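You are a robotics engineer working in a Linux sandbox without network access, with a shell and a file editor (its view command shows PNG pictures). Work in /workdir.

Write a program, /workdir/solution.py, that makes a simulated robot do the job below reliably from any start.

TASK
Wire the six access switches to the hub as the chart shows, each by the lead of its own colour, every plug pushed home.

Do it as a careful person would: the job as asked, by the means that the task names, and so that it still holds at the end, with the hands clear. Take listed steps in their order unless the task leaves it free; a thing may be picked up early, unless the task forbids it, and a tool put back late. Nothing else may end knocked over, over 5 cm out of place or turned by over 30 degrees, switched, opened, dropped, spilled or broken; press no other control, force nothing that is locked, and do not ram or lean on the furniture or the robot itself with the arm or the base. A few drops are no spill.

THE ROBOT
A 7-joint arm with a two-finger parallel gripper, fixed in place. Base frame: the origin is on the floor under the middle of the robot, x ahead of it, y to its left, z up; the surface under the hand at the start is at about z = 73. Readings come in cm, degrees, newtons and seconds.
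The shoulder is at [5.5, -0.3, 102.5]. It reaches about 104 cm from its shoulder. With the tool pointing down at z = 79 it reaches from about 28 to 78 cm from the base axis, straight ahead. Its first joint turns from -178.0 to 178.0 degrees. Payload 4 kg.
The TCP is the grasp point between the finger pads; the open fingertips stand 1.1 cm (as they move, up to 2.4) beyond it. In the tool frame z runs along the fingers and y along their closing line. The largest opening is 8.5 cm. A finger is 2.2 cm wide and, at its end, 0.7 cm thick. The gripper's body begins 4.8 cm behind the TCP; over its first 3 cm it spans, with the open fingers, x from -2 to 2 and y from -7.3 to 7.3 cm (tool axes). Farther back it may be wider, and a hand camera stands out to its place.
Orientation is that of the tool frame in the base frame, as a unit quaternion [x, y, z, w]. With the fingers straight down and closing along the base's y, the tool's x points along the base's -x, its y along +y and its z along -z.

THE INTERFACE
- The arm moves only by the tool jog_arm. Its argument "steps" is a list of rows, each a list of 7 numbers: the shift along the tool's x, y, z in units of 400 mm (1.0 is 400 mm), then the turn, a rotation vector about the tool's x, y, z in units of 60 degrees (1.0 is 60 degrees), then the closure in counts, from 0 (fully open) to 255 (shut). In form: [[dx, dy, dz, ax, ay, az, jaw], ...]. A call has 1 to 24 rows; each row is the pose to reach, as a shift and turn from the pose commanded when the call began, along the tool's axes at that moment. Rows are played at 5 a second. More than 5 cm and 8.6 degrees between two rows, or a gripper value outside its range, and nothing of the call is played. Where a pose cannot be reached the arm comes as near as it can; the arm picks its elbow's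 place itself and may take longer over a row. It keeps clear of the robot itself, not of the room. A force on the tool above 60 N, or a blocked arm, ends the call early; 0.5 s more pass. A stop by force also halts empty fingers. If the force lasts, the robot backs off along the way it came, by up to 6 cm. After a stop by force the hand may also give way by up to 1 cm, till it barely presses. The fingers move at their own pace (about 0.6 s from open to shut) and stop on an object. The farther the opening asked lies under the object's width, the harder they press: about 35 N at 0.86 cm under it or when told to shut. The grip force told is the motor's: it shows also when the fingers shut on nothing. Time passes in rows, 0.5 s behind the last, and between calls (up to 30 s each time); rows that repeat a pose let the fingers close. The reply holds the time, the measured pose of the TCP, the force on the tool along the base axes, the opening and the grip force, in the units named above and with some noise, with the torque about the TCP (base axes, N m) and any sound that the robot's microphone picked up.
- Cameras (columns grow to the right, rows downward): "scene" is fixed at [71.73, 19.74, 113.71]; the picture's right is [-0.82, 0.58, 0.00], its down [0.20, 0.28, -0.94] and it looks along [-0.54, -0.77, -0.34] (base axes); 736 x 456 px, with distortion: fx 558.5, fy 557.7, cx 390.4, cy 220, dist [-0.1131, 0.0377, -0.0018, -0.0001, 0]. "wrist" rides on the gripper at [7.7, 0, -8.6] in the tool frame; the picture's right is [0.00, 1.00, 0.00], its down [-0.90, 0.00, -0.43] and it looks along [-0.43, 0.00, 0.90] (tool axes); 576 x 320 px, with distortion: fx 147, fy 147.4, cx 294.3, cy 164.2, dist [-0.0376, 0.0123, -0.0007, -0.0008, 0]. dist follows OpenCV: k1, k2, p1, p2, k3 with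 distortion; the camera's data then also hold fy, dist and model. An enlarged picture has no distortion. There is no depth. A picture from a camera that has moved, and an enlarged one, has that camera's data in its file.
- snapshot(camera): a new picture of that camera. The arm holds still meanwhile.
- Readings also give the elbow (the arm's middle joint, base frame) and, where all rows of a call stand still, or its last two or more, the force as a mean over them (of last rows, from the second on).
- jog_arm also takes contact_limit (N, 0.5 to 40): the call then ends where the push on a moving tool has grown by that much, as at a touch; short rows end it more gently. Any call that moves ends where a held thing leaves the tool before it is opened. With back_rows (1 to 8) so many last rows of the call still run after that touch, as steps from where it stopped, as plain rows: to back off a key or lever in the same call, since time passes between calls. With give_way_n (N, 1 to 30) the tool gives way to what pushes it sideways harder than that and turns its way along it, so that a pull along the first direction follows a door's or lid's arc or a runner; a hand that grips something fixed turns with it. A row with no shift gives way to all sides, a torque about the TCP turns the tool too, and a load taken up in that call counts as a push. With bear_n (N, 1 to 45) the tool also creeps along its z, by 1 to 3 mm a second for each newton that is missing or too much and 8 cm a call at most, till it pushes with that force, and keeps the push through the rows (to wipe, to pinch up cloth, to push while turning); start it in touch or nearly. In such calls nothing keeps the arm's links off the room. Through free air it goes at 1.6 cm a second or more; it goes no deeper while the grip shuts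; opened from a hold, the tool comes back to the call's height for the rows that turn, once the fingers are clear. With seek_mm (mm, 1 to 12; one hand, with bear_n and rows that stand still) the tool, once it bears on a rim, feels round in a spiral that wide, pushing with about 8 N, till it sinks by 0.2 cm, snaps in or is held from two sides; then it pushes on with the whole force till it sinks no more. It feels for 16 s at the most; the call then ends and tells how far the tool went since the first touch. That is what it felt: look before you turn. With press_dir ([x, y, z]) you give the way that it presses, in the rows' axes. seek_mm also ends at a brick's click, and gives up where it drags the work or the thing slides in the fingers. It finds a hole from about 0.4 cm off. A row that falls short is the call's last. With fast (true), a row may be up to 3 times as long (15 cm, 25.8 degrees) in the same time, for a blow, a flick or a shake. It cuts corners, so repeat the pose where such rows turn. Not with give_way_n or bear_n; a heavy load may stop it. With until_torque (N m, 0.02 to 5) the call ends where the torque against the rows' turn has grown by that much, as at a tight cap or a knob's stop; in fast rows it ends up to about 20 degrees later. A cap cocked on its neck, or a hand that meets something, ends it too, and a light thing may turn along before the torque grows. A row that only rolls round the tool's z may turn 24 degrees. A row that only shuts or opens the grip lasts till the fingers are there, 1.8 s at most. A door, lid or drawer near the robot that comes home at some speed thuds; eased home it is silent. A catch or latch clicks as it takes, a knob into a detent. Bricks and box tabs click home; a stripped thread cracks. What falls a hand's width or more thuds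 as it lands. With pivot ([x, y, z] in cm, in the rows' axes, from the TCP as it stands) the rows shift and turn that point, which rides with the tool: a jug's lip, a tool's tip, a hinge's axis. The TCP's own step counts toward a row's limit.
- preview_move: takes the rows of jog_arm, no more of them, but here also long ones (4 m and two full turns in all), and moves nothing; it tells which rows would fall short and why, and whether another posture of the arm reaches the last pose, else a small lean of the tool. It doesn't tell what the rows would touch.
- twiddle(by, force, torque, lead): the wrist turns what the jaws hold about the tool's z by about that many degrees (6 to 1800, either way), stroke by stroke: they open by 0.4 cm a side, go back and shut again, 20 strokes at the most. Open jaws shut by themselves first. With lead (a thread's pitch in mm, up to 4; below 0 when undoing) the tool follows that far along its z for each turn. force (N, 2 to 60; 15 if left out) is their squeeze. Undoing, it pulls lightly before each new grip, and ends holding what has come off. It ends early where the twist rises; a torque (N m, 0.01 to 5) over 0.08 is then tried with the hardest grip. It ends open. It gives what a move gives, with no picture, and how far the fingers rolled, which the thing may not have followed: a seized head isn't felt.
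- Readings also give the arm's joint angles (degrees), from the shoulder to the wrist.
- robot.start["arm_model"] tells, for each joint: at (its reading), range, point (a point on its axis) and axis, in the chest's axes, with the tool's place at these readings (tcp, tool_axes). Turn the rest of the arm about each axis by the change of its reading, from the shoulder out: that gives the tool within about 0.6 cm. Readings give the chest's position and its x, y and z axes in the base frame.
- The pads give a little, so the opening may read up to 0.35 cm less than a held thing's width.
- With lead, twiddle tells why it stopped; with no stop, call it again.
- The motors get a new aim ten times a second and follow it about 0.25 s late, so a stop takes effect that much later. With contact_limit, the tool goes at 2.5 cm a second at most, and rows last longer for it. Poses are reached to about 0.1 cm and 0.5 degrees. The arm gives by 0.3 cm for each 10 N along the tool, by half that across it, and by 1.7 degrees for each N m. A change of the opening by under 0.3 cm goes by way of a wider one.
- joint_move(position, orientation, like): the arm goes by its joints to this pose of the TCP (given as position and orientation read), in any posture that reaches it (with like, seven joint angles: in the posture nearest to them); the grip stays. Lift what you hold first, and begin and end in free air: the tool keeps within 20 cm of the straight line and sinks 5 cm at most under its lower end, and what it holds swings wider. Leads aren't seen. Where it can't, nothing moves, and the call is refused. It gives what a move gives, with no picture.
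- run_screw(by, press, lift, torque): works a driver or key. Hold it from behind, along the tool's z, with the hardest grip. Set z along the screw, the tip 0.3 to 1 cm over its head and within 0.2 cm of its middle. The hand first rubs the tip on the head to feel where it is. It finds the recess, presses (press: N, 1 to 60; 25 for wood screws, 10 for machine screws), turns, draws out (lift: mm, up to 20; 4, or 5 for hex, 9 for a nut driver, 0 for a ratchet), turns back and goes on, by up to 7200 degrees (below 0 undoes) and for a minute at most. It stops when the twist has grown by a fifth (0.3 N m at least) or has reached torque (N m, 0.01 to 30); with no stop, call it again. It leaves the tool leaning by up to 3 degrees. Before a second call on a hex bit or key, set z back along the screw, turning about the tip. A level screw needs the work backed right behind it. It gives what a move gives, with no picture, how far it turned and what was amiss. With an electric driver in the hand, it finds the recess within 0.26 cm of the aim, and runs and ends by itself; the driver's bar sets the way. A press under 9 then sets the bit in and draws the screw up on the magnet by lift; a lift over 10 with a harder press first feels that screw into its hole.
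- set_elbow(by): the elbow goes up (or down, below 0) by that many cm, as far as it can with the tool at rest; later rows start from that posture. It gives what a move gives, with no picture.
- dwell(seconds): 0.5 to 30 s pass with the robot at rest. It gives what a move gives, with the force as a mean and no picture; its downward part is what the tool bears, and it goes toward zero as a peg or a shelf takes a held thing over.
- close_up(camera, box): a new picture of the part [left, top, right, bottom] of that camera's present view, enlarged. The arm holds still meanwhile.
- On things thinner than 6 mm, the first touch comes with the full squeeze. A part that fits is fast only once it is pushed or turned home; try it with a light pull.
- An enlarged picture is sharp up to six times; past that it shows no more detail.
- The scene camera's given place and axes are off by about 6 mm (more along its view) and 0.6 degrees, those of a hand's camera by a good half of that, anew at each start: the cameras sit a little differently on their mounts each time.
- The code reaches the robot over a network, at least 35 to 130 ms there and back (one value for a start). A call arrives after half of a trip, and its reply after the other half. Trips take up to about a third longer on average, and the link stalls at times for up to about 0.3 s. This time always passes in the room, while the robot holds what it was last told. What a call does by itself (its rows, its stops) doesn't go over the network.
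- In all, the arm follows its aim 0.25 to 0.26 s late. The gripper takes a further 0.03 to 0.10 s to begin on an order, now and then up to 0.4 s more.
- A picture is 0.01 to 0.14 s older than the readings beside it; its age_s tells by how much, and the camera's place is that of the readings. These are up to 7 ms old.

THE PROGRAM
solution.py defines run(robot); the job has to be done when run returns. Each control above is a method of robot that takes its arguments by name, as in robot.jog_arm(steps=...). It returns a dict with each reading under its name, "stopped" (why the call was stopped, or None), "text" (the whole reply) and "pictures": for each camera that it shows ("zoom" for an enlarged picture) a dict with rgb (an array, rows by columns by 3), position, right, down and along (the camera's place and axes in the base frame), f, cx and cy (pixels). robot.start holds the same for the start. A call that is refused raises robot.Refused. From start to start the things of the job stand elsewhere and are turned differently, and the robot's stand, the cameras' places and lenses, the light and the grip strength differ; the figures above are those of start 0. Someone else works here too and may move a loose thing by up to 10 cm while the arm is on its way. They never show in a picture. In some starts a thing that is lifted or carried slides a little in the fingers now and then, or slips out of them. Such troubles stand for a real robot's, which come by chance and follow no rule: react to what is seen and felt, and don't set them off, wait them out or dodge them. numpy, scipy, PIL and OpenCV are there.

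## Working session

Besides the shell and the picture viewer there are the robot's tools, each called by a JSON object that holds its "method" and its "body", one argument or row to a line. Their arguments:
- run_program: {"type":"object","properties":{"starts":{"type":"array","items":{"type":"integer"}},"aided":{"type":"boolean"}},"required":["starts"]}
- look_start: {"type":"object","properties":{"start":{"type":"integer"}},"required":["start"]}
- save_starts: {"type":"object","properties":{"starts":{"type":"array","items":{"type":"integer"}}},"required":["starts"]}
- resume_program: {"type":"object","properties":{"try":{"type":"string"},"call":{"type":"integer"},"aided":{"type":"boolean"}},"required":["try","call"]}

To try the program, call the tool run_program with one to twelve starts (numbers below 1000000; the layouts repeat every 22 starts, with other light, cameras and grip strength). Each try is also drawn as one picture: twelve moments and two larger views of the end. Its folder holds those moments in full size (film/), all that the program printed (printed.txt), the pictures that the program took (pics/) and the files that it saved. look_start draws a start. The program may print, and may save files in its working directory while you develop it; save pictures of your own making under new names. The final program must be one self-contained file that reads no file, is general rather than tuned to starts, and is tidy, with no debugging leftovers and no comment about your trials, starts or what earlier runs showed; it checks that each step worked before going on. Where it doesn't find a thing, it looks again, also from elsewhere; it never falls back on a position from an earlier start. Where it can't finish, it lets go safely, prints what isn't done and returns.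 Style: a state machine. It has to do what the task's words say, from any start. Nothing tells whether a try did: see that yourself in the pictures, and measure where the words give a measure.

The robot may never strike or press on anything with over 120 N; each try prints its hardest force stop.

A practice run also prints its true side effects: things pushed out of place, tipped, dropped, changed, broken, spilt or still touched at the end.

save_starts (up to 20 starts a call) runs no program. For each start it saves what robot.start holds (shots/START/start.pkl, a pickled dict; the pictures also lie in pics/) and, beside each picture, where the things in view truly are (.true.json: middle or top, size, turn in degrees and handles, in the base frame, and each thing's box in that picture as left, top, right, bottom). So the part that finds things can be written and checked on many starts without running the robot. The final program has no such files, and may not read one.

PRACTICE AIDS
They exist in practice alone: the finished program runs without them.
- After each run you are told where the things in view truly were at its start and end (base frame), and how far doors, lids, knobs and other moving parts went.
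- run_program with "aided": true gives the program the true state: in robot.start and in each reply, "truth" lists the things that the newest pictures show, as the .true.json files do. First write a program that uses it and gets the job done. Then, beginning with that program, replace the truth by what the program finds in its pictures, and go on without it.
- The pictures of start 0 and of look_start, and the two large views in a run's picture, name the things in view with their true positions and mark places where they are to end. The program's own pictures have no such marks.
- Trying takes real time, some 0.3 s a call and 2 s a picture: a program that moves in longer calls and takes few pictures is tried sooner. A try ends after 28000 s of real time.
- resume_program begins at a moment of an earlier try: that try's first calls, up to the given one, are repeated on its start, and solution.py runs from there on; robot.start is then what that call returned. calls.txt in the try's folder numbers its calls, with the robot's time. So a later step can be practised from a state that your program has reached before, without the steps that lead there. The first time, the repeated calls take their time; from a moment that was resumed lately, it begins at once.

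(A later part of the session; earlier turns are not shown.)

```bash
cd /workdir && cat src/f_room.py
```

```text
# ---------------------------------------------------------------- room for the hand

def hand_balls(width):
    """Balls that fill the hand and its mouth: centres in the tool frame, radii, and which are fingertips."""
    half = width / 2
    finger = [(x, half + 0.35, z, 0.35) for x in (0.28, 0.82) for z in (2.1, 1.6, 1.05, 0.5)]
    finger += [(0.55, half + 0.7, -0.2, 0.7), (0.55, half + 0.75, -1.2, 0.75), (0.6, half + 1.2, -2.0, 0.85),
               (1.1, 0.7 * half + 0.9, -3.5, 1.0), (1.1, 0.4 * half + 1.2, -5.2, 1.0), (0.4, 4.6, -7.3, 1.5)]
    finger += [(0.4, y, z, 0.9) for y, z in np.linspace((half + 2.4, -2.7), (5.5 + 0.25 * half, -6.4), 5)]
    balls = [(sx * x, sy * y, z, r) for x, y, z, r in finger for sx in (-1, 1) for sy in (-1, 1)]
    balls += [(0, y, -7.4, 2.2) for y in (-2.4, 0, 2.4)] + [(0, 0, z, 3.9) for z in (-11.5, -14)]
    balls += [(0, 0, z, 4.9) for z in range(-17, -38, -4)] + [(8, 0, -9.7, 2.0), (5.5, 0, -11, 1.3)]
    balls += [(-4.1, y, z, 1.6) for y in (-1.3, 0, 1.3) for z in (-9.7, -11.4)]
    balls += [(6, y, -15.5, 2.4) for y in (-3, 0, 3)] + [(x, 0, z, 0.5) for x in (-0.5, 0.5) for z in (1.2, 0, -1.2, -2.4)]
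    balls = np.array(balls, float)
    return balls[:, :3], balls[:, 3], balls[:, 3] < 0.5


def box_distance(points, low, high):
    return np.linalg.norm(np.maximum(np.maximum(np.subtract(low, points), np.subtract(points, high)), 0), axis=-1)


def post_distance(points, top, radius):
    offset = points - top
    return np.hypot(np.maximum(np.hypot(offset[..., 0], offset[..., 1]) - radius, 0), np.maximum(offset[..., 2], 0))


class Room:
    """What the hand has to keep off: the firm things, and the leads, which give way."""

    def __init__(self, bench, chart, taken, cables):
        self.bench, self.chart, self.taken, self.cables = bench, chart, taken, cables
        self.trees = [cKDTree(points) for points in cables]
        self.top = max([bench.table_z, *(np.sort(points[:, 2])[-5] for points in cables if len(points) > 5)])

    def with_cables(self, cables):
        return Room(self.bench, self.chart, self.taken, [np.vstack(both) for both in zip(self.cables, cables)])

    def without_flat_cables(self):
        return Room(self.bench, self.chart, self.taken,
                    [points[points[:, 2] > self.bench.table_z + 1.2] for points in self.cables])

    def clearance(self, points, but=None):
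        """Distance to the hub, the switches, the chart and the standing plugs but the one in socket `but`."""
        bench = self.bench
        local = bench.local(points)
        folded = np.concatenate([np.abs(local[..., :1]), local[..., 1:]], -1)
        distances = [self.chart.clearance(points) - 0.4, box_distance(local, *HUB_BOX), box_distance(folded, *HUB_FEET)]
        for cap, socket in zip(bench.caps, bench.local(bench.sockets[6:])):
            distances.append(post_distance(points, cap, CAP_RADIUS + 0.5))
            distances.append(box_distance(local - socket, *BLOCK_BOX))
        for index in self.taken - {but}:
            top = bench.sockets[index] + (BARREL_LENGTH + RELIEF_LENGTH) * UP
            distances.append(post_distance(points, top, BARREL_RADIUS))
        return np.min(distances, 0)

    def hand_clearance(self, poses, width, but=None):
        """The least gap between hand and firm things; the fingertips may come nearer, and touch the table."""
        centres, radii, tips = hand_balls(width)
        points = np.array([pose.to_base(centres) for pose in poses])
        gaps = self.clearance(points, but) - radii + 0.2 * tips
        return min(gaps.min(), (points[..., 2] - radii)[:, ~tips].min() - self.bench.table_z)

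    def lead_distance(self, points, but=None):
        return np.min([tree.query(points, distance_upper_bound=8)[0].clip(max=8)
                       for colour, tree in enumerate(self.trees) if colour != but], 0)

    def brush(self, poses, width, but=None):
        """How deep the hand dips into leads other than the one of colour `but`, summed over these poses."""
        centres, radii, _ = hand_balls(width)
        points = np.array([pose.to_base(centres) for pose in poses])
        return np.maximum(radii - self.lead_distance(points, but), 0).max(1).sum()

    def pinch_gap(self, pose, width, but):
        """The gap between other leads and the space that the fingertips sweep as they shut."""
        span = np.linspace(-width / 2 - 0.7, width / 2 + 0.7, 13)
        points = [(x, y, z) for x in np.linspace(-1.05, 1.05, 6) for y in span for z in (2.35, 1.9, 1.4, 0.9)]
        return self.lead_distance(pose.to_base(points), but).min()

    def snare_gap(self, pose, width, but):
        """The gap between other leads and the way down of the fingers' mouth: what crosses that gets caught."""
        mouth = pose.to_base([(0, y, FINGER_CORNER[2]) for y in np.linspace(-width / 2, width / 2, 5)])
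        return self.lead_distance(mouth + np.arange(2, 24, 0.5)[:, None, None] * UP, but).min()


# ---------------------------------------------------------------- planning

def plan_route(arm, chart, goal, posture, height):
    """Poses with their postures that lead up to `height`, across and down to a goal, keeping off the chart."""
    centres, radii, _ = hand_balls(arm.width)

    def misses(joints, even, place):
        pose = arm.hand_at(joints)
        points = pose.to_base(centres)
        crowding = [height - 3 - (points[:, 2] - radii).min(),
                    2.5 - (chart.clearance(points) - radii).min() if chart else 0,
                    (pose.tilt - 65) / 10, *(np.abs(joints) - JOINT_LIMITS) / 2]
        return np.r_[pose.place - place, (joints - even) / 8, 3 * np.maximum(crowding, 0)]

    count = int(max(np.linalg.norm(goal.place - arm.pose.place) / 16, np.abs(posture - arm.joints).max() / 35)) + 1
    route = []
    for even, place in zip(np.linspace(arm.joints, posture, count + 1), np.linspace(arm.pose.place, goal.place, count + 1)):
        joints = least_squares(misses, even, args=(even, np.r_[place[:2], max(place[2], height)]), ftol=1e-3).x
        route.append((arm.hand_at(joints), joints))
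    return [step for step in route if not step[0].is_near(arm.pose, 2, 6) and not step[0].is_near(goal, 2, 6)] \
        + [(goal, posture)]


@dataclass
class Grasp:
    """A pose of the hand, its opening, how hard it is to get there, and the plug as it will sit in the tool frame."""
    pose: Pose
    width: float
    cost: float
    held: Plug = None


def tip_corner(tilt):
    """The fingertips' lower corner in the tool frame."""
    return FINGER_CORNER * [np.clip(tilt / 20, -1, 1), 1, 1]


def nominal_hold(colour, angle, behind):
    """A plug in the tool frame at `angle` to the fingers, whose corner is `behind` its face and flush with its side."""
    way = turn(LEFT, angle) @ UP
    return Plug(colour, FINGER_CORNER + behind * way + BARREL_RADIUS * np.cross(LEFT, way), way)


def opening(skew, play):
    """How wide the fingers open to come down skew on a plug."""
    return (2 * BARREL_RADIUS + 2.2 * abs(np.sin(np.radians(skew)))) / np.cos(np.radians(skew)) + play


def reach_cost(arm, room, pose, width, colour):
    """What it takes to bring the open fingers down to a pose on a lead; inf if they can't get there."""
    descent = [pose.shifted(height * UP) for height in (0, 1.5, 4, 8)]
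    gap = room.pinch_gap(pose, width, colour)
    if gap < 0.18:
        return np.inf
    strain, firm = arm.strain(descent[0], descent[-1]), room.hand_clearance(descent, width)
    snare = room.snare_gap(pose, width, colour)
    if strain >= 1 or firm < 0.3 or snare < 0.5:
        return np.inf
    return 2 * strain ** 2 + max(0.8 - firm, 0) + 8 * max(0.5 - gap, 0) + 2 * max(1.2 - snare, 0) \
        + 0.3 * room.brush(descent, width, colour)


def plan_grasp(arm, room, plug, holds):
    """The best way to take a loose plug so that it can be plugged in, or None.

    `holds` gives a cost for each angle between plug and fingers.  These may come `skew` to the plug, as they turn it
    into line when they shut.
    """
    def choice_cost(choice):
        skew, angle, behind, play = choice
        return abs(skew) / 20 + holds[angle] + abs(behind - 2.1) + 0.6 * (1.4 - play)

    best = None
    for choice in sorted(product((0, 12, -12, 24, -24, 36, -36), holds, (2.1, 1.8, 2.35), (1.4, 0.9, 0.55)),
                         key=choice_cost):
        if best and choice_cost(choice) > best.cost - 0.1:
            break
        skew, angle, behind, play = choice
        tilt = 90 + plug.pitch - angle
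        width = opening(skew, play)
        held = nominal_hold(plug.colour, angle, behind)
        pose = Pose.holding(held.at(-behind), plug.at(-behind), heading(plug.way) + skew, tilt)
        pose = pose.shifted(max(room.bench.table_z - pose.to_base(tip_corner(tilt))[2], 0) * UP)
        cost = choice_cost(choice) + reach_cost(arm, room, pose, width, plug.colour)
        if cost < (best.cost if best else np.inf):
            best = Grasp(pose, width, cost, held)
    return best


def plan_shallow_grasp(arm, room, plug):
    """The best way to shift a plug with the fingertips, or None.

    They keep above the cables that lie beside it, unless the hand has to lean towards the shoulder to reach it.
    """
    table_z, above, best = room.bench.table_z, room.without_flat_cables(), None
    for lean, skew, behind, play, flip in product((0, 13), (0, 15, -15, 30, -30, 45, -45), (1.4, 0.7, 2.1), (1.2, 0.6),
                                                  (0, 180)):
        cost = lean / 10 + abs(skew) / 20 + abs(behind - 1.4) + 0.6 * (1.2 - play) + flip / 360
        if best and cost > best.cost - 0.1:
            continue
        middle = plug.at(-behind)
        tips = np.r_[middle[:2], max(middle[2] - BARREL_RADIUS, table_z + 2 * CABLE_RADIUS)]
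        axes = turn(level(heading(middle - arm.shoulder) - 90), lean) @ tool_axes(heading(plug.way) + skew + flip, 0)
        pose, width = Pose(tips - axes @ tip_corner(0), axes), opening(skew, play)
        cost += reach_cost(arm, room if lean else above, pose, width, plug.colour)
        if cost < (best.cost if best else np.inf):
            way = level(heading(plug.way) + skew)
            best = Grasp(pose, width, cost, Plug(plug.colour, middle + behind * way, way).seen_from(pose))
    return best


def plan_pinch(arm, room, colour, line, anchor, tried):
    """The best way to take a lead by its cable near the start of `line`, or None; `tried` are places to shun.

    Cable that the line doesn't account for is taken to hang beyond its start.
    """
    if len(line) < 3:
        return None
    lengths = np.r_[0, np.cumsum(np.linalg.norm(np.diff(line, axis=0), axis=1))]
    reaches = np.zeros(len(line)) if anchor is None else np.linalg.norm(line - anchor, axis=1)
    unseen = max(CABLE_LENGTH - reaches.min() - lengths[-1 if anchor is None else reaches.argmin()] - 2, 0)
    best = None
    for index in range(1, min(len(line) - 1, 22)):
        point, way = line[index], unit(line[index - 1] - line[index + 1])
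        beyond = min(lengths[index] + unseen, CABLE_LENGTH - reaches[index] - 3)
        if abs(way[2]) > 0.75 or room.clearance(point) < 0.3 or beyond > CABLE_LENGTH - 16:
            continue
        base = lengths[index] / 5 + 3 * sum(np.linalg.norm(point - place) < 2 for place in tried)
        for skew, tilt, width, flip in product((0, 25, -25, 45, -45), (25, 45, 0, -25), (2.2, 1.3), (0, 180)):
            cost = base + abs(skew) / 30 + abs(tilt - 25) / 60 + 0.5 * (2.2 - width) + flip / 360
            if best and cost > best.cost - 0.1:
                continue
            width += abs(skew) / 30
            corner = np.r_[point[:2], max(point[2] - 0.9, room.bench.table_z)]
            pose = Pose.holding(tip_corner(tilt), corner, heading(way) + skew + flip, tilt)
            cost += reach_cost(arm, room, pose, width, colour)
            if cost < (best.cost if best else np.inf):
                along = level(heading(way) + skew)
                face = corner + 0.4 * UP + (beyond + RELIEF_LENGTH + BARREL_LENGTH) * along
                best = Grasp(pose, width, cost, Plug(colour, face, along).seen_from(pose))
    return best


def overhang(held):
    """The length of cable between the fingers and a held lead's plug."""
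    return (held.tail - tip_corner(0)) @ held.way


def plan_laying(arm, room, held, now, other_end, anchored):
    """Where to lay a held end of a lead, whose plug lies as `now`, so that it is easy to take again, or None.

    The cable is stiff and pushes the plug along unless it lies nearly stretched; an anchored one must not go taut.
    A free end that is not behind the row is dragged there.
    """
    bench, beyond = room.bench, overhang(held)
    stretch = CABLE_LENGTH + (20 if bench.local(other_end)[1] < 2 else 0)
    tilt = float(np.clip(wrap(90 * np.sign(held.way[0]) - np.degrees(np.arctan2(held.way[0], held.way[2]))), -30, 50))
    options = []
    for across, away, lean in product(range(-39, 40, 3), range(8, 27, 2), range(0, 181, 20)):
        way = level(heading(bench.across) + lean)
        plug = Plug(held.colour, bench.point(across, away, BARREL_RADIUS) + way * BARREL_LENGTH / 2, way)
        fingers = plug.tail - beyond * way
        if bench.local(fingers)[1] < 6:
            continue
        span, bend = np.linalg.norm(plug.tail - other_end), abs(wrap(heading(plug.tail - other_end) - heading(way)))
        cost = np.linalg.norm(plug.middle - now.middle) / 20 + abs(away - 14) / 12 + 1 - way[:2] @ now.way[:2]
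        if not anchored:
            options.append((cost + abs(way @ bench.away) + bend / 60 + max(stretch - span, 0) / 4, plug))
        elif np.linalg.norm(fingers - other_end) < CABLE_LENGTH - beyond - 6:
            options.append((cost + bend / 20 + abs(CABLE_LENGTH - 10 - span) / 3, plug))
    if not options:
        return None
    spines = np.array([plug.at(np.arange(-5.0, 3.0)) for _, plug in options])
    space = np.minimum(room.lead_distance(spines, held.colour), room.clearance(spines) - 1).min(1)
    costs = np.array([cost for cost, _ in options]) + 2 * np.maximum(2.5 - space, 0)
    for plug in (options[index][1] for index in costs.argsort()[:80]):
        pose = Pose.holding(held.middle, plug.middle, heading(plug.way) + (180 if held.way[0] < 0 else 0), tilt)
        lowest = pose.to_base([tip_corner(tilt), held.face, held.at(-BARREL_LENGTH)])[:, 2] \
            - [0, BARREL_RADIUS, BARREL_RADIUS]
        pose = pose.shifted((bench.table_z - lowest.min()) * UP)
        if reach_cost(arm, room, pose, 3.0, held.colour) < 2:
            grasp = plan_grasp(arm, room, plug, HOLDS)
            if grasp and grasp.cost < 2:
                return pose
    return None


def plugging_pose(socket, held, yaw):
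    """The hand that has the plug `held` (in the tool frame) upright and home in the socket."""
    axes = tool_axes(yaw, -np.degrees(np.arctan2(held.way[0], held.way[2])))
    axes = turn(level(yaw), np.degrees(np.arcsin(held.way[1]))) @ axes
    return Pose(socket - axes @ held.face, axes)


def stand_off(bench, berth):
    """Where the hand waits before it brings a plug to its socket, pushing other leads aside."""
    return berth.shifted(2.5 * bench.away + (PIN_LENGTH + 2.5) * UP)


def plan_plugging(arm, room, index, held):
    """The best pose of the hand for a plug that is home in a socket, or None.

    The hand leans away from the robot if it can, which tips the cable towards the robot, off the loose leads.
    """
    best = None
    for lean in sorted(range(-180, 180, 10), key=abs):
        cost = (lean / (50 if index < 6 else 75)) ** 2
        if best and cost > best.cost:
            break
        pose = plugging_pose(room.bench.sockets[index], held, heading(room.bench.away) + lean)
        sweep = [stand_off(room.bench, pose), pose, pose.shifted(2 * UP), pose.backed(2), pose.backed(5)]
        firm, strain = room.hand_clearance(sweep, RELEASE_WIDTH, but=index), arm.strain(*sweep)
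        if firm > 0.3 and strain < 1:
            cost += 2 * strain ** 2 + max(1.0 - firm, 0) + 0.25 * room.brush(sweep, RELEASE_WIDTH, held.colour)
            if best is None or cost < best.cost:
                best = Grasp(pose, RELEASE_WIDTH, cost, held)
    return best


def plan_berths(arm, room, index, colour):
    """For each angle of hold with which a plug can go into this socket, the best pose of the hand."""
    berths = {angle: plan_plugging(arm, room, index, nominal_hold(colour, angle, 2.1)) for angle in HOLDS}
    return {angle: berth for angle, berth in berths.items() if berth}


def best_berth(arm, room, index, colour):
    """The best way to take hold of the plug that stands in a socket, or None."""
    return min(plan_berths(arm, room, index, colour).values(), key=lambda berth: berth.cost, default=None)


def hold_costs(berths):
    """What each angle of hold costs more than the best of them."""
    costs = {angle: HOLDS[angle] + berth.cost for angle, berth in berths.items()}
    return {angle: cost - min(costs.values()) for angle, cost in costs.items()}
```

```bash
cd /workdir && sed -n 1,340p src/g_job.py
```

```text
# ---------------------------------------------------------------- the job

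class State(Enum):
    FIND_ROW = auto()
    MEASURE_SOCKETS = auto()
    READ_CHART = auto()
    SURVEY = auto()
    CHOOSE = auto()
    PICK = auto()
    PINCH = auto()
    CARRY = auto()
    INSERT = auto()
    RELEASE = auto()
    PUT_DOWN = auto()
    INSPECT = auto()
    SEAT = auto()
    UNPLUG = auto()
    PARK = auto()
    DONE = auto()


# Where the pin is tried, along and across the hand's lean; the camera tells the first less well.
DABS = ((0, 0), (0.17, 0), (-0.17, 0), (0, 0.16), (0, -0.16), (0.34, 0), (-0.34, 0), (0.2, 0.16), (-0.2, -0.16),
        (0.2, -0.16), (-0.2, 0.16))


def socket_name(index):
    return f"hub socket {index + 1}" if index < 6 else f"the {COLOURS[index - 6]} switch"


def row_frame(caps, shoulder):
    """The middle of a row of caps, its direction, and the direction away from the robot."""
    points = np.array(list(caps.values()))
    middle = points.mean(0)
    across = np.linalg.svd(points - middle)[2][0]
    away = np.cross(UP, across)
    sign = np.sign(away @ (middle - shoulder))
    return middle, sign * across, sign * away


class Job:
    """Each state is a method of the same name that returns the next state."""

    def __init__(self, robot):
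        self.robot, self.arm = robot, Arm(robot)
        self.scene = View(robot.start["pictures"]["scene"])
        self.bench = self.chart = self.leads = self.room = None
        self.colour = self.plug = self.socket = self.grasp = self.held = self.lifted = self.berth = None
        self.plugged, self.doubtful, self.checked, self.unproven = {}, set(), set(), set()
        self.setbacks = Counter()
        self.tried = []

    def run(self, state=State.FIND_ROW):
        while state is not State.DONE:
            log("STATE", state.name, clock(self.arm))
            try:
                state = getattr(self, state.name.lower())()
            except Exception as error:
                log("EXCEPTION", __import__("traceback").format_exc())
                print(f"The step {state.name} broke off: {error}")
                state = self.recover(state)

    def recover(self, state):
        """Lets go safely after a step has broken off; returns the state to go on with."""
        if state is State.PARK:
            return State.DONE
        if state in (State.CARRY, State.INSERT):
            return State.PUT_DOWN
        if state in (State.PICK, State.PINCH, State.RELEASE, State.PUT_DOWN, State.SEAT, State.UNPLUG):
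            self.back_off(RELEASE_WIDTH)
        if not self.again("errors", 5):
            return State.PARK
        return State.SURVEY if self.chart else State.FIND_ROW

    def again(self, what, times):
        """Counts a repetition; True while there have been no more than so many."""
        self.setbacks[what] += 1
        return self.setbacks[what] <= times

    def travel(self, goal, *then, height=None):
        """Goes up, across above the leads and down to a pose, in a posture that also suits the poses after it."""
        arm = self.arm
        if height is None:
            height = max(TABLE_Z + 15, self.room.top + 5 if self.room else 0)
        behind = [(arm.pose, arm.joints)]
        for pose, joints in plan_route(arm, self.chart, goal, arm.best_posture(goal, *then)[0], height):
            if not (arm.swing(pose, joints) or arm.go(pose, limit=6)) or np.linalg.norm(arm.force) > 8:
                log("TRAVEL FAILED", len(behind), arm.reply["stopped"], arm.pose.place, pose.place, goal.place, arm.joints, joints, arm.force)
                for step in reversed(behind):
                    arm.swing(*step)
                return False
            behind.append((pose, joints))
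        return True

    def scene_view(self):
        return View(self.robot.snapshot(camera="scene")["pictures"]["scene"])

    # ------------------------------------------------------------ getting to know the bench

    def find_row(self):
        arm = self.arm
        caps = find_caps(self.scene, TABLE_Z)
        for yaw, tilt, distance in ((0, 10, 38), (0, 0, 44), (25, 18, 40), (-25, 18, 40), (0, 25, 42)):
            if len(caps) < 2:
                caps = self.scan_for_caps()
            if len(caps) < 2:
                break
            middle, _, away = row_frame(caps, arm.shoulder)
            pose = arm.aimed_at(middle, heading(away) + yaw, tilt, distance)
            self.travel(arm.within_reach(pose), height=TABLE_Z + 28)
            caps = in_line({**caps, **find_caps(arm.snapshot(), TABLE_Z)})
            if len(caps) == len(COLOURS):
                self.bench = self.rough_bench(caps, yaw, tilt)
                if self.bench:
                    return State.MEASURE_SOCKETS
        print("The switches and the hub were not found.")
        return State.PARK

    def scan_for_caps(self):
        arm, caps = self.arm, {}
        for bearing in heading(arm.pose.place - arm.shoulder) + np.array([0, -35, 35, 70]):
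            place = np.r_[(arm.shoulder + 38 * level(bearing))[:2], TABLE_Z + 36]
            self.travel(Pose(place, tool_axes(bearing, 10)), height=place[2])
            caps = max(caps, in_line({**caps, **find_caps(arm.snapshot(), TABLE_Z)}), key=len)
        return caps

    def rough_bench(self, caps, yaw, tilt):
        arm = self.arm
        middle, across, away = row_frame(caps, arm.shoulder)
        self.travel(arm.within_reach(arm.aimed_at(middle, heading(away) + yaw, tilt, 33)))
        view = arm.close_up(box_around([middle - 12 * across, middle + 12 * across], 5))
        hub = find_hub(view, middle + (HUB_HEIGHT - CAP_HEIGHT) * UP, across)
        if hub is None:
            return None
        sockets = {}
        for side in (-1, 1):
            group = {colour: cap for colour, cap in caps.items() if side * (cap - middle) @ across > 0}
            view = arm.close_up(box_around(list(group.values()), 7))
            for colour, cap in group.items():
                guess = cap + CAP_TO_SOCKET * away + (BLOCK_HEIGHT - CAP_HEIGHT) * UP
                found = find_socket(view, guess, colour, 2.5)
                sockets[colour] = guess if found is None else found
        return Bench([*hub, *(sockets[colour] for colour in range(len(COLOURS)))])

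    def measure_sockets(self):
        arm, bench = self.arm, self.bench
        groups = bench.groups()
        spread = 15 * self.setbacks["sockets"]
        for group, yaw, tilt in ((0, 0, 0), (0, 70, 15), (1, 80, -10), (1, 0, -12), (2, 10, 0), (2, -75, 15),
                                 (1, -90, 30)):
            pose = arm.aimed_at(bench.sockets[groups[group]].mean(0), heading(bench.away) + yaw + spread, tilt, 23)
            pose = arm.within_reach(pose)
            if arm.strain(pose) < 1 and self.travel(pose, height=TABLE_Z + 12):
                before = arm.pose  # dev
                arm.jog([arm.pose])
                log("settle", (arm.pose.place - before.place).round(2), before.turn_to(arm.pose).round(2), (pose.place - before.place).round(2), arm.joints.round())
                for sockets in (bench.sockets[group] for group in groups):
                    wide = arm.wide_view()
                    if wide.sees(sockets.mean(0), 20) and unit(wide.place - sockets.mean(0))[2] > 0.55:
                        bench.look(arm.close_up(box_around(sockets, 2)), 1.2)
        if len(bench.sightings) >= 25:
            arm.mount, misses = bench.adjust(arm.mount)
            log("calib", len(misses), misses.mean(), misses.max(), [bench.times_seen(k) for k in range(12)])
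            log("sockets", bench.sockets.tolist())
            log("mount", arm.mount.tolist())
            if np.median(misses) < 0.04:
                return State.READ_CHART
        if self.again("sockets", 2):
            return State.FIND_ROW
        print("The sockets could not be measured.")
        return State.PARK

    def read_chart(self):
        arm, bench = self.arm, self.bench
        self.scene = self.scene_view()
        box = [bench.point(x, y, z) for x in (-36, 26) for y, z in ((28, 0), (46, 24))]
        for yaw, tilt, distance in ((0, 50, 42), (20, 45, 38), (-20, 45, 38), (0, 35, 45)):
            pose = arm.aimed_at(bench.point(-5, 38, 13), heading(bench.away) + yaw, tilt, distance)
            self.travel(arm.within_reach(pose))
            self.chart = read_chart(arm.mosaic(box, 3.6), bench)
            if self.chart:
                break
        else:
            self.chart = read_chart(View(zoom_on(self.robot, "scene", self.scene, box)), bench)
        if self.chart is None:
            print("The chart could not be read.")
            return State.PARK
        log("chart", [*map(float, self.chart.foot), heading(self.chart.across)])
        log("wiring", self.chart.wiring)
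        return State.SURVEY

    # ------------------------------------------------------------ deciding

    def survey(self):
        arm, bench = self.arm, self.bench
        if self.chart.has_moved(self.scene, self.scene_view()) and self.again("chart", 3):
            return State.READ_CHART
        stations = [Pose.holding(arm.lens_place, bench.point(across, away, 39), heading(bench.away), tilt)
                    for across, away, tilt in ((-17, 4, 14), (0, 22, -4), (15, 4, 14))]
        if np.linalg.norm(stations[2].place - arm.pose.place) < np.linalg.norm(stations[0].place - arm.pose.place):
            stations.reverse()
        views = []
        for station in stations:
            if not self.travel(arm.within_reach(station)):
                return State.SURVEY if self.again("travel", 4) else State.PARK
            views.append(arm.mosaic([bench.point(x, y) for x in (-46, 46) for y in (-13, 35)]))
        keep_survey(self, views)
        self.doubtful = {index for index in self.plugged if socket_is_bare(views, bench.sockets[index])}
        self.leads = Leads(views, bench, self.chart)
        self.room = Room(bench, self.chart, set(self.plugged), self.leads.points)
        return State.CHOOSE

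    def open_sockets(self, colour):
        """The sockets that a lead has yet to go into, its switch's first."""
        return [index for index in (6 + colour, self.chart.wiring[colour]) if index not in self.plugged]

    def loose_plugs(self, colour):
        standing = [self.bench.sockets[index] for index, own in self.plugged.items() if own == colour]
        plugs = [plug for plug in self.leads.plugs[colour]
                 if all(distance_to_segment(plug.middle, socket, socket + 3 * UP) > 1.0 for socket in standing)]
        return [settled(plug, self.bench.table_z, 0.3) for plug in plugs]

    def anchor(self, colour):
        """Where the other end of a lead is held by a socket, or None."""
        return next((self.bench.sockets[index] + (BARREL_LENGTH + RELIEF_LENGTH) * UP
                     for index, own in self.plugged.items() if own == colour), None)

    def is_astray(self, colour):
        """Whether a lead that is not yet begun lies over the row, where others would pin it down."""
        _, away, height = self.bench.local(self.leads.lines[colour]).T
        return self.anchor(colour) is None and self.setbacks["astray", colour] < 4 \
            and np.sum(away < np.where(height > 1.8, 4.0, 1.5)) > 1

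    def blocker(self, socket):
        """The hub socket of another lead whose cable lies on this socket, or None."""
        mouth = self.bench.sockets[socket] + CABLE_RADIUS * UP
        return next((index for index, own in self.plugged.items()
                     if index < 6 and self.room.trees[own].query(mouth)[0] < 0.7), None)

    def rank(self, colour):
        """Low for the lead that should come next: one astray, one begun, else the nearest that lies under no other.

        A lead whose sockets are close together waits, as its slack may fall over other sockets.
        """
        bench = self.bench
        distance = np.mean(np.abs(bench.local(self.room.cables[colour])[:, 1]))
        covers = sum(bool(self.open_sockets(other)) for other in self.leads.covered_by[colour])
        slack = np.linalg.norm(bench.sockets[6 + colour] - bench.sockets[self.chart.wiring[colour]]) < 11
        return 0.15 * distance + 3 * covers + 2.8 * slack + 1.2 * self.setbacks[colour] \
            + 9 * len(self.open_sockets(colour)) - 20 * self.is_astray(colour)

    def choose(self):
        if len(self.plugged) == len(self.bench.sockets):
            self.doubtful = set(self.plugged)
        if self.doubtful - self.checked:
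            return State.INSPECT
        if len(self.plugged) == len(self.bench.sockets) or not self.again("rounds", 70):
            return State.PARK
        least, best = np.inf, None
        for rank, colour in sorted((self.rank(colour), colour) for colour in range(len(COLOURS))
                                   if self.open_sockets(colour) and len(self.leads.lines[colour])):
            log("  rank", COLOURS[colour], round(rank, 1), self.leads.covered_by[colour])
            for cost, *move in self.moves_for(colour, least - rank):
                if rank + cost < least:
                    least, best, self.colour = rank + cost, move, colour
        if best is None:
            return State.SURVEY if self.again("no move", 2) else State.PARK
        state, self.plug, self.socket, self.grasp = best
        self.setbacks["astray", self.colour] += self.is_astray(self.colour)
        log("chosen", state.name, COLOURS[self.colour], self.bench.local(self.grasp.pose.place).round(1), "to", self.socket, "cost", round(self.grasp.cost, 2), "tilt", round(self.grasp.pose.tilt))
        return state

    def plan_pick(self, room, plug, socket):
        """The best grasp of a plug for this socket; with no socket, for shifting it."""
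        if socket is None:
            return plan_shallow_grasp(self.arm, room, plug)
        return plan_grasp(self.arm, room, plug, hold_costs(plan_berths(self.arm, room, socket, plug.colour)))

    def plan_put_down(self, colour, taken_at, held):
        """Where to lay an end of a lead that was taken with the hand at this pose, or None."""
        anchor = self.anchor(colour)
        ends = self.leads.lines[colour][[0, -1]] if anchor is None else [anchor]
        other_end = max(ends, key=lambda end: np.linalg.norm(end - taken_at.place))
        return plan_laying(self.arm, self.room, held, held.carried_to(taken_at), other_end, anchor is not None)

    def options_for(self, colour):
        """What might be done next with a lead, the likeliest first: rows of penalty, state, plug and socket.

        The end towards its switch goes first, since the other way round the cable curls about the hub's plug.  An end
        that can't be taken for plugging is shifted; so is one that is astray, or that would be dragged into the chart.
        The last resort is to pull a plug out again.
        """
        sockets, outward = self.open_sockets(colour), self.outward(colour)
        plugs = sorted(self.loose_plugs(colour)[:len(sockets)], key=lambda plug: -plug.middle @ outward)
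        if len(plugs) < len(sockets) and plugs and (plugs[0].middle - self.room.cables[colour].mean(0)) @ outward < 0:
            plugs.insert(0, None)
        first, second = [*plugs, None, None][:2]
        if second and self.chart.is_behind(second.middle):
            return [(2.5, State.PICK, second, None), (3, State.PINCH, second, None), (8, State.PICK, second, sockets[1])]
        if first and self.chart.is_behind(first.middle):
            second = None
        shifts = [(2.5, State.PICK, first, None), (3, State.PINCH, first, None)]
        if self.is_astray(colour):
            return [*shifts, (7, State.PICK, second, None)]
        if self.setbacks["refused", sockets[0]] and self.blocker(sockets[0]) is not None:
            return [(0, State.UNPLUG, None, self.blocker(sockets[0])), (4, State.PICK, first, sockets[0])]
        return [(0, State.PICK, first, sockets[0]), *shifts, (8, State.PICK, second, sockets[-1]),
                *((9, State.UNPLUG, None, index) for index, own in self.plugged.items() if own == colour)]

    def outward(self, colour):
        """The direction in which the end of a lead lies that is to be taken first."""
        bench = self.bench
        return -bench.away if self.is_astray(colour) else np.sign(bench.local(bench.sockets[6 + colour])[0]) * bench.across

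    def moves_for(self, colour, budget):
        """The options for a lead that can be carried out for less than `budget`: cost, state, plug, socket, grasp."""
        arm, room, moves = self.arm, self.room, []
        for penalty, state, plug, socket in self.options_for(colour):
            if penalty >= min([budget, *(move[0] for move in moves)]):
                break
            if state is State.UNPLUG:
                grasp = self.setbacks["unplug", socket] < 2 and best_berth(arm, room, socket, self.plugged[socket])
            elif state is State.PINCH:
                grasp = plan_pinch(arm, room, colour, self.cable_from(colour, plug), self.anchor(colour), self.tried)
            else:
                grasp = plug and self.plan_pick(room, plug, socket)
                penalty += 1.5 * sum(np.linalg.norm(plug.middle - place) < 1 for place in self.tried) if grasp else 0
            log("  move", COLOURS[colour], penalty, state.name, plug and state is State.PICK and (self.bench.local(plug.middle).round(1), round(wrap(heading(plug.way) - heading(self.bench.across))), round(plug.pitch)), grasp and (round(float(grasp.width), 1), round(float(grasp.cost), 2), round(float(overhang(grasp.held)), 1)))
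            if grasp and (socket is not None or self.plan_put_down(colour, grasp.pose, grasp.held)):
                moves.append((penalty + grasp.cost, state, plug, socket, grasp))
        return moves

    def cable_from(self, colour, plug):
        """The line of a lead's cable from this plug on; with no plug, from the end that is to be taken next."""
        points, line, anchor = self.room.cables[colour], self.leads.lines[colour], self.anchor(colour)
        if plug:
            return trace_cable(points[distance_to_segment(points, plug.face, plug.tail) > 1.0], plug.tail)
        if anchor is not None:
            return trace_cable(points, anchor)[::-1]
        return line if (line[0] - line[-1]) @ self.outward(colour) > 0 else line[::-1]
```

```bash
cd /workdir && sed -n 340,670p src/g_job.py; cat src/x_dev.py src/d_chart.py
```

```text
        return line if (line[0] - line[-1]) @ self.outward(colour) > 0 else line[::-1]

    # ------------------------------------------------------------ taking a plug

    def setback(self, why, weight=1):
        print(f"{COLOURS[self.colour]} lead: {why}")
        self.setbacks[self.colour] += weight

    def steer(self, pose, point, tolerance):
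        """Goes to a pose, and trims it till this point of the tool frame is where it should be."""
        arm = self.arm
        arm.go(pose, step=1.5)
        for _ in range(10):
            miss = pose.to_base(point) - arm.pose.to_base(point)
            if np.linalg.norm(miss * [1, 1, 0.4]) < tolerance:
                return True
            arm.go(arm.pose.shifted(0.8 * miss) if arm.pose.is_near(pose, 1, 0.8) else pose)
        return np.linalg.norm(miss) < 3 * tolerance

    def look_closely(self, plug, grasp):
        """Two close views of a plug, from either side of it and above the leads; None if the hand can't get there."""
        arm, room = self.arm, self.room
        for height in (8, 11, 14, 18, 22):
            back = max((height + 13) * np.tan(np.radians(grasp.pose.tilt - 29)) - 4, 4)
            over = grasp.pose.shifted(height * UP - back * level(grasp.pose.yaw))
            poses = [over.shifted(aside * level(over.yaw + 90)) for aside in (-7, -3.5, 0, 3.5, 7)]
            poses = [pose for pose in poses if arm.strain(pose, grasp.pose) < 1
                     and room.hand_clearance([pose], grasp.width) > 0.8]
            if room.brush([*poses, grasp.pose.shifted(height * UP)], grasp.width) < 0.1:
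                break
        poses = sorted(poses[:1] + poses[-1:], key=lambda pose: np.linalg.norm(pose.place - arm.pose.place))
        views = []
        for pose in poses or [grasp.pose.shifted(height * UP)]:
            if not (arm.go(pose) if views else self.travel(pose, *poses, grasp.pose)):
                return None
            views.append(arm.close_up(box_around([plug.face, plug.tail], 2.3)))
        log("look", height, len(poses), arm.joints.round())
        return views

    def take(self, grasp):
        """Brings the open fingers down on a lead and shuts them; False if something is in their way."""
        arm = self.arm
        self.checked.clear()
        if abs(arm.width - grasp.width) > 0.15:
            arm.grip(grasp.width)
        arm.go(grasp.pose.shifted((arm.pose.place[2] - grasp.pose.place[2]) * UP), grasp.pose.shifted(3 * UP), step=2.5)
        if self.steer(grasp.pose.shifted(1.3 * UP), FINGER_CORNER, 0.1):
            arm.go(arm.pose.shifted((grasp.pose.place[2] - arm.pose.place[2] - 0.03) * UP), step=0.3, limit=3)
        log("down", (arm.pose.place - grasp.pose.place).round(2), "w", arm.width, round(grasp.width, 1), arm.force, bool(arm.reply["stopped"]))
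        if arm.pose.place[2] > grasp.pose.place[2] + 0.25:
            self.setback("something is in the fingers' way")
            return False
        arm.grip(0)
        return True

    def lift(self, grasp):
        """Lifts what the fingers have taken; a lead that may run under the chart's edge is drawn out first."""
        arm, self.grasp, self.held = self.arm, grasp, grasp.held
        if self.chart.is_behind(arm.pose.to_base(FINGER_CORNER) - self.chart.forward):
            arm.go(arm.pose.shifted(1.5 * UP), arm.pose.shifted(1.5 * UP + 8 * self.chart.forward), step=0.5)
        arm.go(arm.pose.shifted(4 * UP), step=1)

    def back_off(self, width):
        """Opens the fingers and draws them back."""
        arm = self.arm
        arm.grip(width)
        arm.go(arm.pose.shifted(4 * UP), step=1)
        self.withdraw()
        return State.SURVEY

    def pick(self):
        arm, table_z = self.arm, self.bench.table_z
        self.tried.append(self.plug.middle)
        arm.grip(self.grasp.width)
        views = self.look_closely(self.plug, self.grasp)
        plug = views and fit_loose_plug(views, self.plug)
        if plug: log("refit", (plug.middle - self.plug.middle).round(2), "z", round(plug.middle[2] - table_z, 2), "pitch", round(plug.pitch, 1), "yaw", round(wrap(heading(plug.way) - heading(self.plug.way)), 1), "fit", round(plug.score, 2))  # dev
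        if not plug or plug.score < 0.55:
            self.setback("the plug is not where it was seen")
            return State.SURVEY
        room = self.room.with_cables(cables_near(views, plug.middle, table_z))
        grasp = self.plan_pick(room, settled(plug, table_z, 0.13), self.socket)
        log("regrasp", grasp and (float(round(grasp.cost, 2)), float(round(grasp.width, 1)), round(grasp.pose.tilt)))
        if grasp is None or grasp.cost > self.grasp.cost + 2:
            self.setback("there is no room for the fingers")
            return State.SURVEY
        if not self.take(grasp):
            return self.back_off(grasp.width)
        if abs(arm.width - 2 * BARREL_RADIUS) > 0.15:
            self.setback("the fingers did not shut on the plug alone")
            return self.back_off(grasp.width)
        self.lift(grasp)
        if self.socket is None:
            log("shallow", arm.width)
            return State.PUT_DOWN
        self.measure_hold(self.held)
        self.lifted, self.setbacks["attempts"] = self.held, 0
        return State.CARRY

    def pinch(self):
        arm, grasp = self.arm, self.grasp
        self.tried.append(grasp.pose.to_base(FINGER_CORNER * UP))
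        arm.grip(grasp.width)
        if not self.travel(grasp.pose.shifted(8 * UP), grasp.pose) or not self.take(grasp):
            return self.back_off(grasp.width)
        log("pinched", arm.width)
        if arm.width < 0.6 * CABLE_RADIUS:
            self.setback("the fingers missed the cable")
            return self.back_off(grasp.width)
        self.lift(grasp)
        return State.PUT_DOWN

    def holds_plug(self):
        return self.arm.width > 2 * BARREL_RADIUS - 0.3

    def measure_hold(self, expected, steady=True):
        """Measures how the plug sits in the fingers; False if it isn't seen there."""
        arm = self.arm
        guess = expected.carried_to(arm.pose)
        plug = fit_held_plug(arm.close_up([guess.at(2.3), guess.at(-4.3)]), guess, arm.pose.axes[:, 1], steady)
        log_hold(arm, guess, plug)  # dev
        if plug:
            self.held = plug.seen_from(arm.pose)
        return plug is not None

    # ------------------------------------------------------------ plugging it in

    def carry(self):
        arm, bench = self.arm, self.bench
        berth = plan_plugging(arm, self.room, self.socket, self.held)
        if berth is None or not self.again("attempts", 3):
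            self.setback("the plug did not go in" if berth else "there is no way to stand over its socket", 4)
            self.setbacks["refused", self.socket] += 1
            return State.PUT_DOWN
        self.berth = berth.pose
        waiting = stand_off(bench, self.berth).shifted((self.setbacks["attempts"] - 1) * UP)
        arrived = self.travel(waiting, self.berth, self.berth.backed(5), height=bench.table_z + 15)
        log("berth lean", round(wrap(self.berth.yaw - heading(bench.away))), "tilt", round(self.berth.tilt), "cost", round(berth.cost, 2), arm.joints.round())
        if not self.holds_plug():
            self.setback("the plug slipped out")
            return self.back_off(3.0)
        return State.INSERT if arrived else State.CARRY

    def gap(self):
        """How far the held plug's face is above its socket."""
        return self.held.carried_to(self.arm.pose).face[2] - self.bench.sockets[self.socket, 2]

    def pin_at(self, offset):
        """The hand that has the plug upright with the tip of its pin that far from the socket's middle."""
        pose = plugging_pose(self.bench.sockets[self.socket] + offset, self.held, self.berth.yaw)
        return pose.shifted(-PIN_LENGTH * pose.axes @ self.held.way)

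    def find_hole(self):
        """Brings the pin in from the side and dabs it on the socket, then around it, till it sinks in."""
        arm, yaw = self.arm, self.berth.yaw
        arm.go(self.pin_at(2.5 * self.bench.away + 0.7 * UP), self.pin_at(0.7 * UP), step=1)
        for ahead, aside in DABS:
            self.steer(self.pin_at(ahead * level(yaw) + aside * level(yaw + 90) + 0.3 * UP), self.held.at(PIN_LENGTH), 0.05)
            arm.press(6, 8)
            log("dab", ahead, aside, round(self.gap(), 2), ((arm.pose.to_base(self.held.at(PIN_LENGTH)) - self.bench.sockets[self.socket]) @ np.array([level(yaw), level(yaw + 90)]).T).round(2), arm.force)
            if self.gap() < PIN_LENGTH - 0.35:
                return True
            arm.go(arm.pose.shifted(0.6 * UP))
        return False

    def push_home(self):
        """Pushes the held plug down, harder if it isn't home at once; True if it was heard to snap in."""
        arm = self.arm
        arm.heard = ""
        for force in (14, 21):
            arm.press(force, 8)
            log("push", round(self.gap(), 2), ((self.held.carried_to(arm.pose).face - self.bench.sockets[self.socket]) @ np.array([level(self.berth.yaw), level(self.berth.yaw + 90)]).T).round(2), arm.force, arm.heard)
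            if "snap" in arm.heard and self.gap() < 0.04:
                break
        return "snap" in arm.heard

    def insert(self):
        arm = self.arm
        if not self.measure_hold(self.lifted, steady=self.setbacks["attempts"] != 2):
            return State.CARRY
        berth = plugging_pose(self.bench.sockets[self.socket], self.held, self.berth.yaw)
        if self.room.hand_clearance([berth], arm.width, self.socket) < 0.15 or arm.strain(berth) >= 1:
            log("berth unfit")
            return State.CARRY
        if self.find_hole() and self.push_home():
            self.plugged[self.socket] = self.colour
            return State.RELEASE
        film(self, f"failed{self.setbacks['attempts']}")
        arm.go(arm.pose.shifted(2.5 * UP), step=0.5)
        return State.CARRY

    def release(self):
        arm = self.arm
        arm.grip(RELEASE_WIDTH)
        arm.go(arm.pose.backed(1), step=0.5)
        arm.go(arm.pose.backed(5), step=0.5, limit=5)
        socket = self.bench.sockets[self.socket]  # dev
        log("released", arm.force, arm.reply["stopped"], "gap", standing_gap(arm.close_up([socket - 1.5 * UP, socket + 5.5 * UP]), socket, self.colour))
        film(self, "released")
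        self.withdraw()
        return State.SURVEY

    def withdraw(self):
        """Lifts the hand out of the leads; where one of them holds it, it goes back and tries from a little aside."""
        arm, bench, start = self.arm, self.bench, self.arm.pose
        for shift in (0 * UP, -6 * start.axes[:, 2], 3 * UP - 6 * bench.away, 2 * UP + 6 * bench.across,
                      2 * UP - 6 * bench.across):
            aside = start.shifted(shift)
            if not shift.any() or arm.strain(aside) < 1 and self.room.hand_clearance([aside], arm.width) > 0.5:
                above = arm.within_reach(aside.shifted((bench.table_z + 26 - aside.place[2]) * UP))
                if arm.go(aside, above, step=2, limit=6):
                    return
                log("SNAGGED", shift, bench.local(arm.pose.place), arm.force, arm.reply["stopped"])
                film(self, f"snagged{shift.sum():.0f}")
                arm.go(start, step=2)

    def put_down(self):
        arm, bench, anchor = self.arm, self.bench, self.anchor(self.colour)
        pose = self.plan_put_down(self.colour, self.grasp.pose, self.held)
        lift = np.clip(overhang(self.held) + 9, 11, 24 if anchor is None else 16)
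        log("lay", pose and (bench.local(pose.place).round(1), round(wrap(pose.yaw - heading(bench.across)))), "over", round(overhang(self.held), 1))
        if pose and self.travel(pose.shifted(3 * UP), pose, height=bench.table_z + lift):
            arm.go(pose.shifted(0.1 * UP), step=0.4, limit=4)
        state = self.back_off(3.0)
        film(self, "laid")
        return state

    # ------------------------------------------------------------ finishing

    def measure_gaps(self, group):
        """How far the plugs in these sockets stand out; one that no view shows well is left out."""
        arm, bench, gaps = self.arm, self.bench, {}
        target = bench.sockets[group].mean(0) + 2 * UP
        stations = []
        for lean, tilt in product(range(-120, 121, 15), (-35, -25, -10)):
            pose = arm.aimed_at(target, heading(bench.away) + lean, tilt, 24)
            if arm.strain(pose) < 0.9 and self.room.hand_clearance([pose], arm.width) > 2:
                stations.append((abs(lean) / 40 + (tilt + 35) / 15 + 5 * self.room.brush([pose], arm.width), pose))
        for _ in range(4):
            if len(gaps) == len(group) or not stations:
                break
            pose = min(stations, key=lambda station: station[0])[1]
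            stations = [station for station in stations if abs(wrap(station[1].yaw - pose.yaw)) > 20]
            if not self.travel(pose):
                continue
            for index in set(group) - set(gaps):
                socket = bench.sockets[index]
                gap = standing_gap(arm.close_up([socket - 1.5 * UP, socket + 5.5 * UP]), socket, self.plugged[index])
                if gap is not None:
                    gaps[index] = gap
            log("inspect", round(wrap(pose.yaw - heading(bench.away))), round(pose.tilt), {int(k): round(float(g), 2) for k, g in gaps.items()})
        return gaps

    def inspect(self):
        for group in self.bench.groups():
            group = [index for index in group if index in self.doubtful - self.checked]
            gaps = self.measure_gaps(group) if group else {}
            for index in group:
                self.unproven.discard(index)
                if gaps.get(index, np.inf) > SEATED_GAP:
                    self.socket, self.colour = index, self.plugged[index]
                    self.grasp = best_berth(self.arm, self.room, index, self.colour)
                    if self.grasp and self.again(("seat", index), 2 if index in gaps else 1):
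                        self.grasp.pose = self.grasp.pose.shifted(gaps.get(index, 0) * UP)
                        return State.SEAT
                    self.unproven.add(index)
                self.checked.add(index)
        return State.CHOOSE

    def take_standing(self):
        """Shuts the fingers on the plug that stands in the socket; False if they don't get there or find none."""
        arm, self.held, self.berth = self.arm, self.grasp.held, self.grasp.pose
        self.checked.clear()
        arm.grip(RELEASE_WIDTH)
        if not self.travel(self.berth.backed(6), self.berth):
            return False
        self.steer(self.berth.backed(2), FINGER_CORNER, 0.1)
        if not arm.go(self.berth, step=0.4, limit=6):
            log("seat stopped", (arm.pose.place - self.berth.place).round(2), arm.force)
            return False
        arm.grip(0)
        log("seat", self.socket, arm.width)
        if not self.holds_plug():
            self.setback("a plug has come out")
            del self.plugged[self.socket]
        return self.holds_plug()

    def seat(self):
        """Pushes on a plug that stands out of its socket or is not seen there."""
        if self.take_standing():
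            self.push_home()
        return State.RELEASE

    def unplug(self):
        """Pulls a plug out again, to free its own lead or the socket of another, which then comes first."""
        arm, colour = self.arm, self.plugged[self.socket]
        self.setbacks["unplug", self.socket] += 1
        self.setbacks[colour] = self.setbacks[self.colour] + 4 * (colour != self.colour)
        self.colour = colour
        if not self.take_standing():
            return State.RELEASE
        arm.go(arm.pose.shifted(3 * UP), step=0.3)
        log("unplugged", arm.width, arm.force)
        if not self.holds_plug():
            self.setback("the fingers slipped off the plug")
            return State.RELEASE
        self.measure_hold(self.held)
        del self.plugged[self.socket]
        return State.PUT_DOWN

    def park(self):
        arm = self.arm
        bearing = heading((self.bench.origin if self.bench else arm.pose.place) - arm.shoulder)
        self.travel(Pose(np.r_[(arm.shoulder + 40 * level(bearing))[:2], TABLE_Z + 34], tool_axes(bearing, 0)))
        log("home", sorted(self.plugged))
        missing = [socket_name(index) for index in range(2 * len(COLOURS)) if index not in self.plugged]
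        print(f"Not done: no plug in {', '.join(missing)}." if missing else "All six leads are plugged in.")
        for index in self.unproven & set(self.plugged):
            print(f"The plug in {socket_name(index)} is not seen to be home.")
        return State.DONE


def run(robot):
    Job(robot).run()
import pickle, time
np.set_printoptions(precision=3, suppress=True, linewidth=250)
_LOG = []
_N = [0]
_T0 = time.time()
def log(*a):
    _LOG.append(" ".join(str(x) for x in a))
    with open("log.txt", "a") as f: f.write(_LOG[-1] + "\n")
_print = print
def print(*a):
    log("PRINT", *a); _print(*a)
def clock(arm): return f"t={arm.reply.get('clock')} real={time.time()-_T0:.0f}"
def keep_survey(job, views):
    _N[0] += 1
    log("survey", _N[0])
    pickle.dump(dict(home=dict(job.plugged), views=[dict(jpg=cv2.imencode('.png', v.rgb[:, :, ::-1])[1], position=v.told_place, right=v.told_axes[0], down=v.told_axes[1], along=v.told_axes[2], f=v.focal[0], cx=v.centre[0], cy=v.centre[1]) for v in views]), open(f"survey{_N[0]:02d}.pkl", "wb"))
def film(job, tag):
    b = job.bench
    z = zoom_on(job.robot, "scene", job.scene, [b.point(x, y, z) for x in (-36, 36) for y in (-8, 22) for z in (0, 16)])
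    cv2.imwrite(f"f{_N[0]:02d}_{tag}.png", z["rgb"][:, :, ::-1])

def log_hold(arm, guess, plug):
    if plug is None: return log("hold", None, "w", arm.width)
    change, normal = plug.at(PIN_LENGTH) - guess.at(PIN_LENGTH), np.cross(arm.pose.axes[:, 1], guess.way)
    log("hold", "tip", np.round([change @ guess.way, change @ normal, change @ arm.pose.axes[:, 1]], 2), "tilt", np.degrees([plug.way @ normal, plug.way @ arm.pose.axes[:, 1]]).round(1), "fit", round(plug.score, 2), "w", arm.width)
# ---------------------------------------------------------------- the chart

class Chart:
    """The leaning card: where it stands, and which hub socket it gives each colour."""

    def __init__(self, foot, yaw, lean=CHART_LEAN):
        self.foot, self.across = np.asarray(foot, float), level(yaw)
        self.upward = turn(self.across, -lean) @ UP
        self.normal, self.forward = np.cross(self.across, self.upward), np.cross(self.across, UP)
        self.wiring = None

    def point(self, across, up):
        return self.foot + np.multiply.outer(across, self.across) + np.multiply.outer(up, self.upward)

    def marks(self):
        """The middle of each row's disc and the end of its line, from the top row down."""
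        heights = CHART_TOP_ROW - CHART_PITCH * np.arange(6)
        return np.stack([self.point(np.full(6, x), heights) for x in (CHART_DISC_X, CHART_LINE_END_X)], 1)

    def is_behind(self, point):
        """Whether a point lies behind the line of the card's lower edge, under which a cable can slip."""
        return (point - self.foot) @ self.forward < 0.3

    def has_moved(self, before, now):
        """Whether two pictures of a fixed camera show the card's colours in other places; some may be hidden."""
        face = Sheet(self.foot, self.across, self.upward, np.array([-0.5, 0.5]) * CHART_WIDTH, (0, CHART_HEIGHT), 0.3)
        before, now = (view.lookup(view.labels, face.grid(), -1) for view in (before, now))
        log("chart match", np.sum((before == now) & (now >= 0)), np.sum(before >= 0), np.sum(now >= 0))
        return np.sum((before == now) & (now >= 0)) < 0.4 * min(np.sum(before >= 0), np.sum(now >= 0)) - 30

    def clearance(self, points):
        """Distance to the card, with the space behind it counted as part of it."""
        offset = np.asarray(points) - self.foot
        front = offset @ self.normal
        outside = [np.abs(offset @ self.across) - CHART_WIDTH / 2, offset @ self.upward - CHART_HEIGHT,
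                   np.maximum(front, -front - 16)]
        return np.linalg.norm(np.maximum(outside, 0), axis=0) + np.minimum(np.max(outside, 0), 0)

    def numeral_scores(self, view, row):
        """How well the numeral in a row's box matches each of 1 to 6."""
        middle = self.point(CHART_BOX_X, CHART_TOP_ROW - CHART_PITCH * row)
        sheet = Sheet(middle, self.across, -self.upward, (-1.6, 1.6), (-1.9, 1.9), 0.1)
        ink = -view.sample(sheet.grid()).astype(np.float32).mean(2)
        scores = []
        for glyph in NUMERALS:
            pattern = np.array([[mark == "#" for mark in line] for line in glyph.split()], np.float32)
            pattern = cv2.GaussianBlur(cv2.resize(pattern, None, fx=2, fy=2), (0, 0), 0.7)
            scores.append(cv2.matchTemplate(ink, pattern, cv2.TM_CCOEFF_NORMED).max())
        return scores


def chart_rows(view):
    """For each colour seen as a disc with a line to its right: the pixels of the disc and of the line's end."""
    rows = {}
    for colour in range(len(COLOURS)):
        mask = cv2.morphologyEx((view.labels == colour).astype(np.uint8), cv2.MORPH_CLOSE, np.ones((1, 7), np.uint8))
        count, parts, stats, _ = cv2.connectedComponentsWithStats(mask)
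        for part in sorted(range(1, count), key=lambda k: -stats[k, cv2.CC_STAT_WIDTH])[:6]:
            shape = (parts == part).astype(np.uint8)
            depth = cv2.distanceTransform(shape, cv2.DIST_L2, 5)
            middle = np.argwhere(depth > 0.6 * depth.max()).mean(0)[::-1]
            pixels = np.argwhere(shape)[:, ::-1]
            end = pixels[pixels[:, 0] == pixels[:, 0].max()].mean(0)
            if depth.max() > 4 and 7 < (end[0] - middle[0]) / depth.max() < 24 \
                    and middle[0] - pixels[:, 0].min() < 2.5 * depth.max() and len(pixels) < 16 * depth.max() ** 2:
                rows[colour] = (middle, end)
                break
    return rows


def read_chart(view, bench):
    """The chart as this picture shows it, or None if it can't be read for certain."""
    rows = chart_rows(view)
    if len(rows) < len(COLOURS):
        return None
    colours = sorted(rows, key=lambda colour: rows[colour][0][1])
    pixels = np.array([rows[colour] for colour in colours])

    def misses(x):
        return (view.project(Chart(x[:3], *x[3:]).marks()) - pixels).ravel() / view.scale(start[:3])

    start = np.r_[bench.point(0, 32, CHART_FOOT), heading(bench.across), CHART_LEAN]
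    fit = least_squares(lambda x: np.r_[misses(x) / 0.15, (x - start)[[2, 4]] / [0.3, 1]], start, loss="soft_l1")
    if np.median(np.abs(misses(fit.x))) > 0.3:
        return None
    chart = Chart(fit.x[:3], *fit.x[3:])
    scores = np.array([chart.numeral_scores(view, row) for row in range(6)])
    numerals = linear_sum_assignment(-scores)[1]
    if scores[np.arange(6), numerals].min() < 0.6 or np.sum(scores.argmax(1) == numerals) < 5:
        return None
    chart.wiring = {colour: int(numeral) for colour, numeral in zip(colours, numerals)}
    return chart
```

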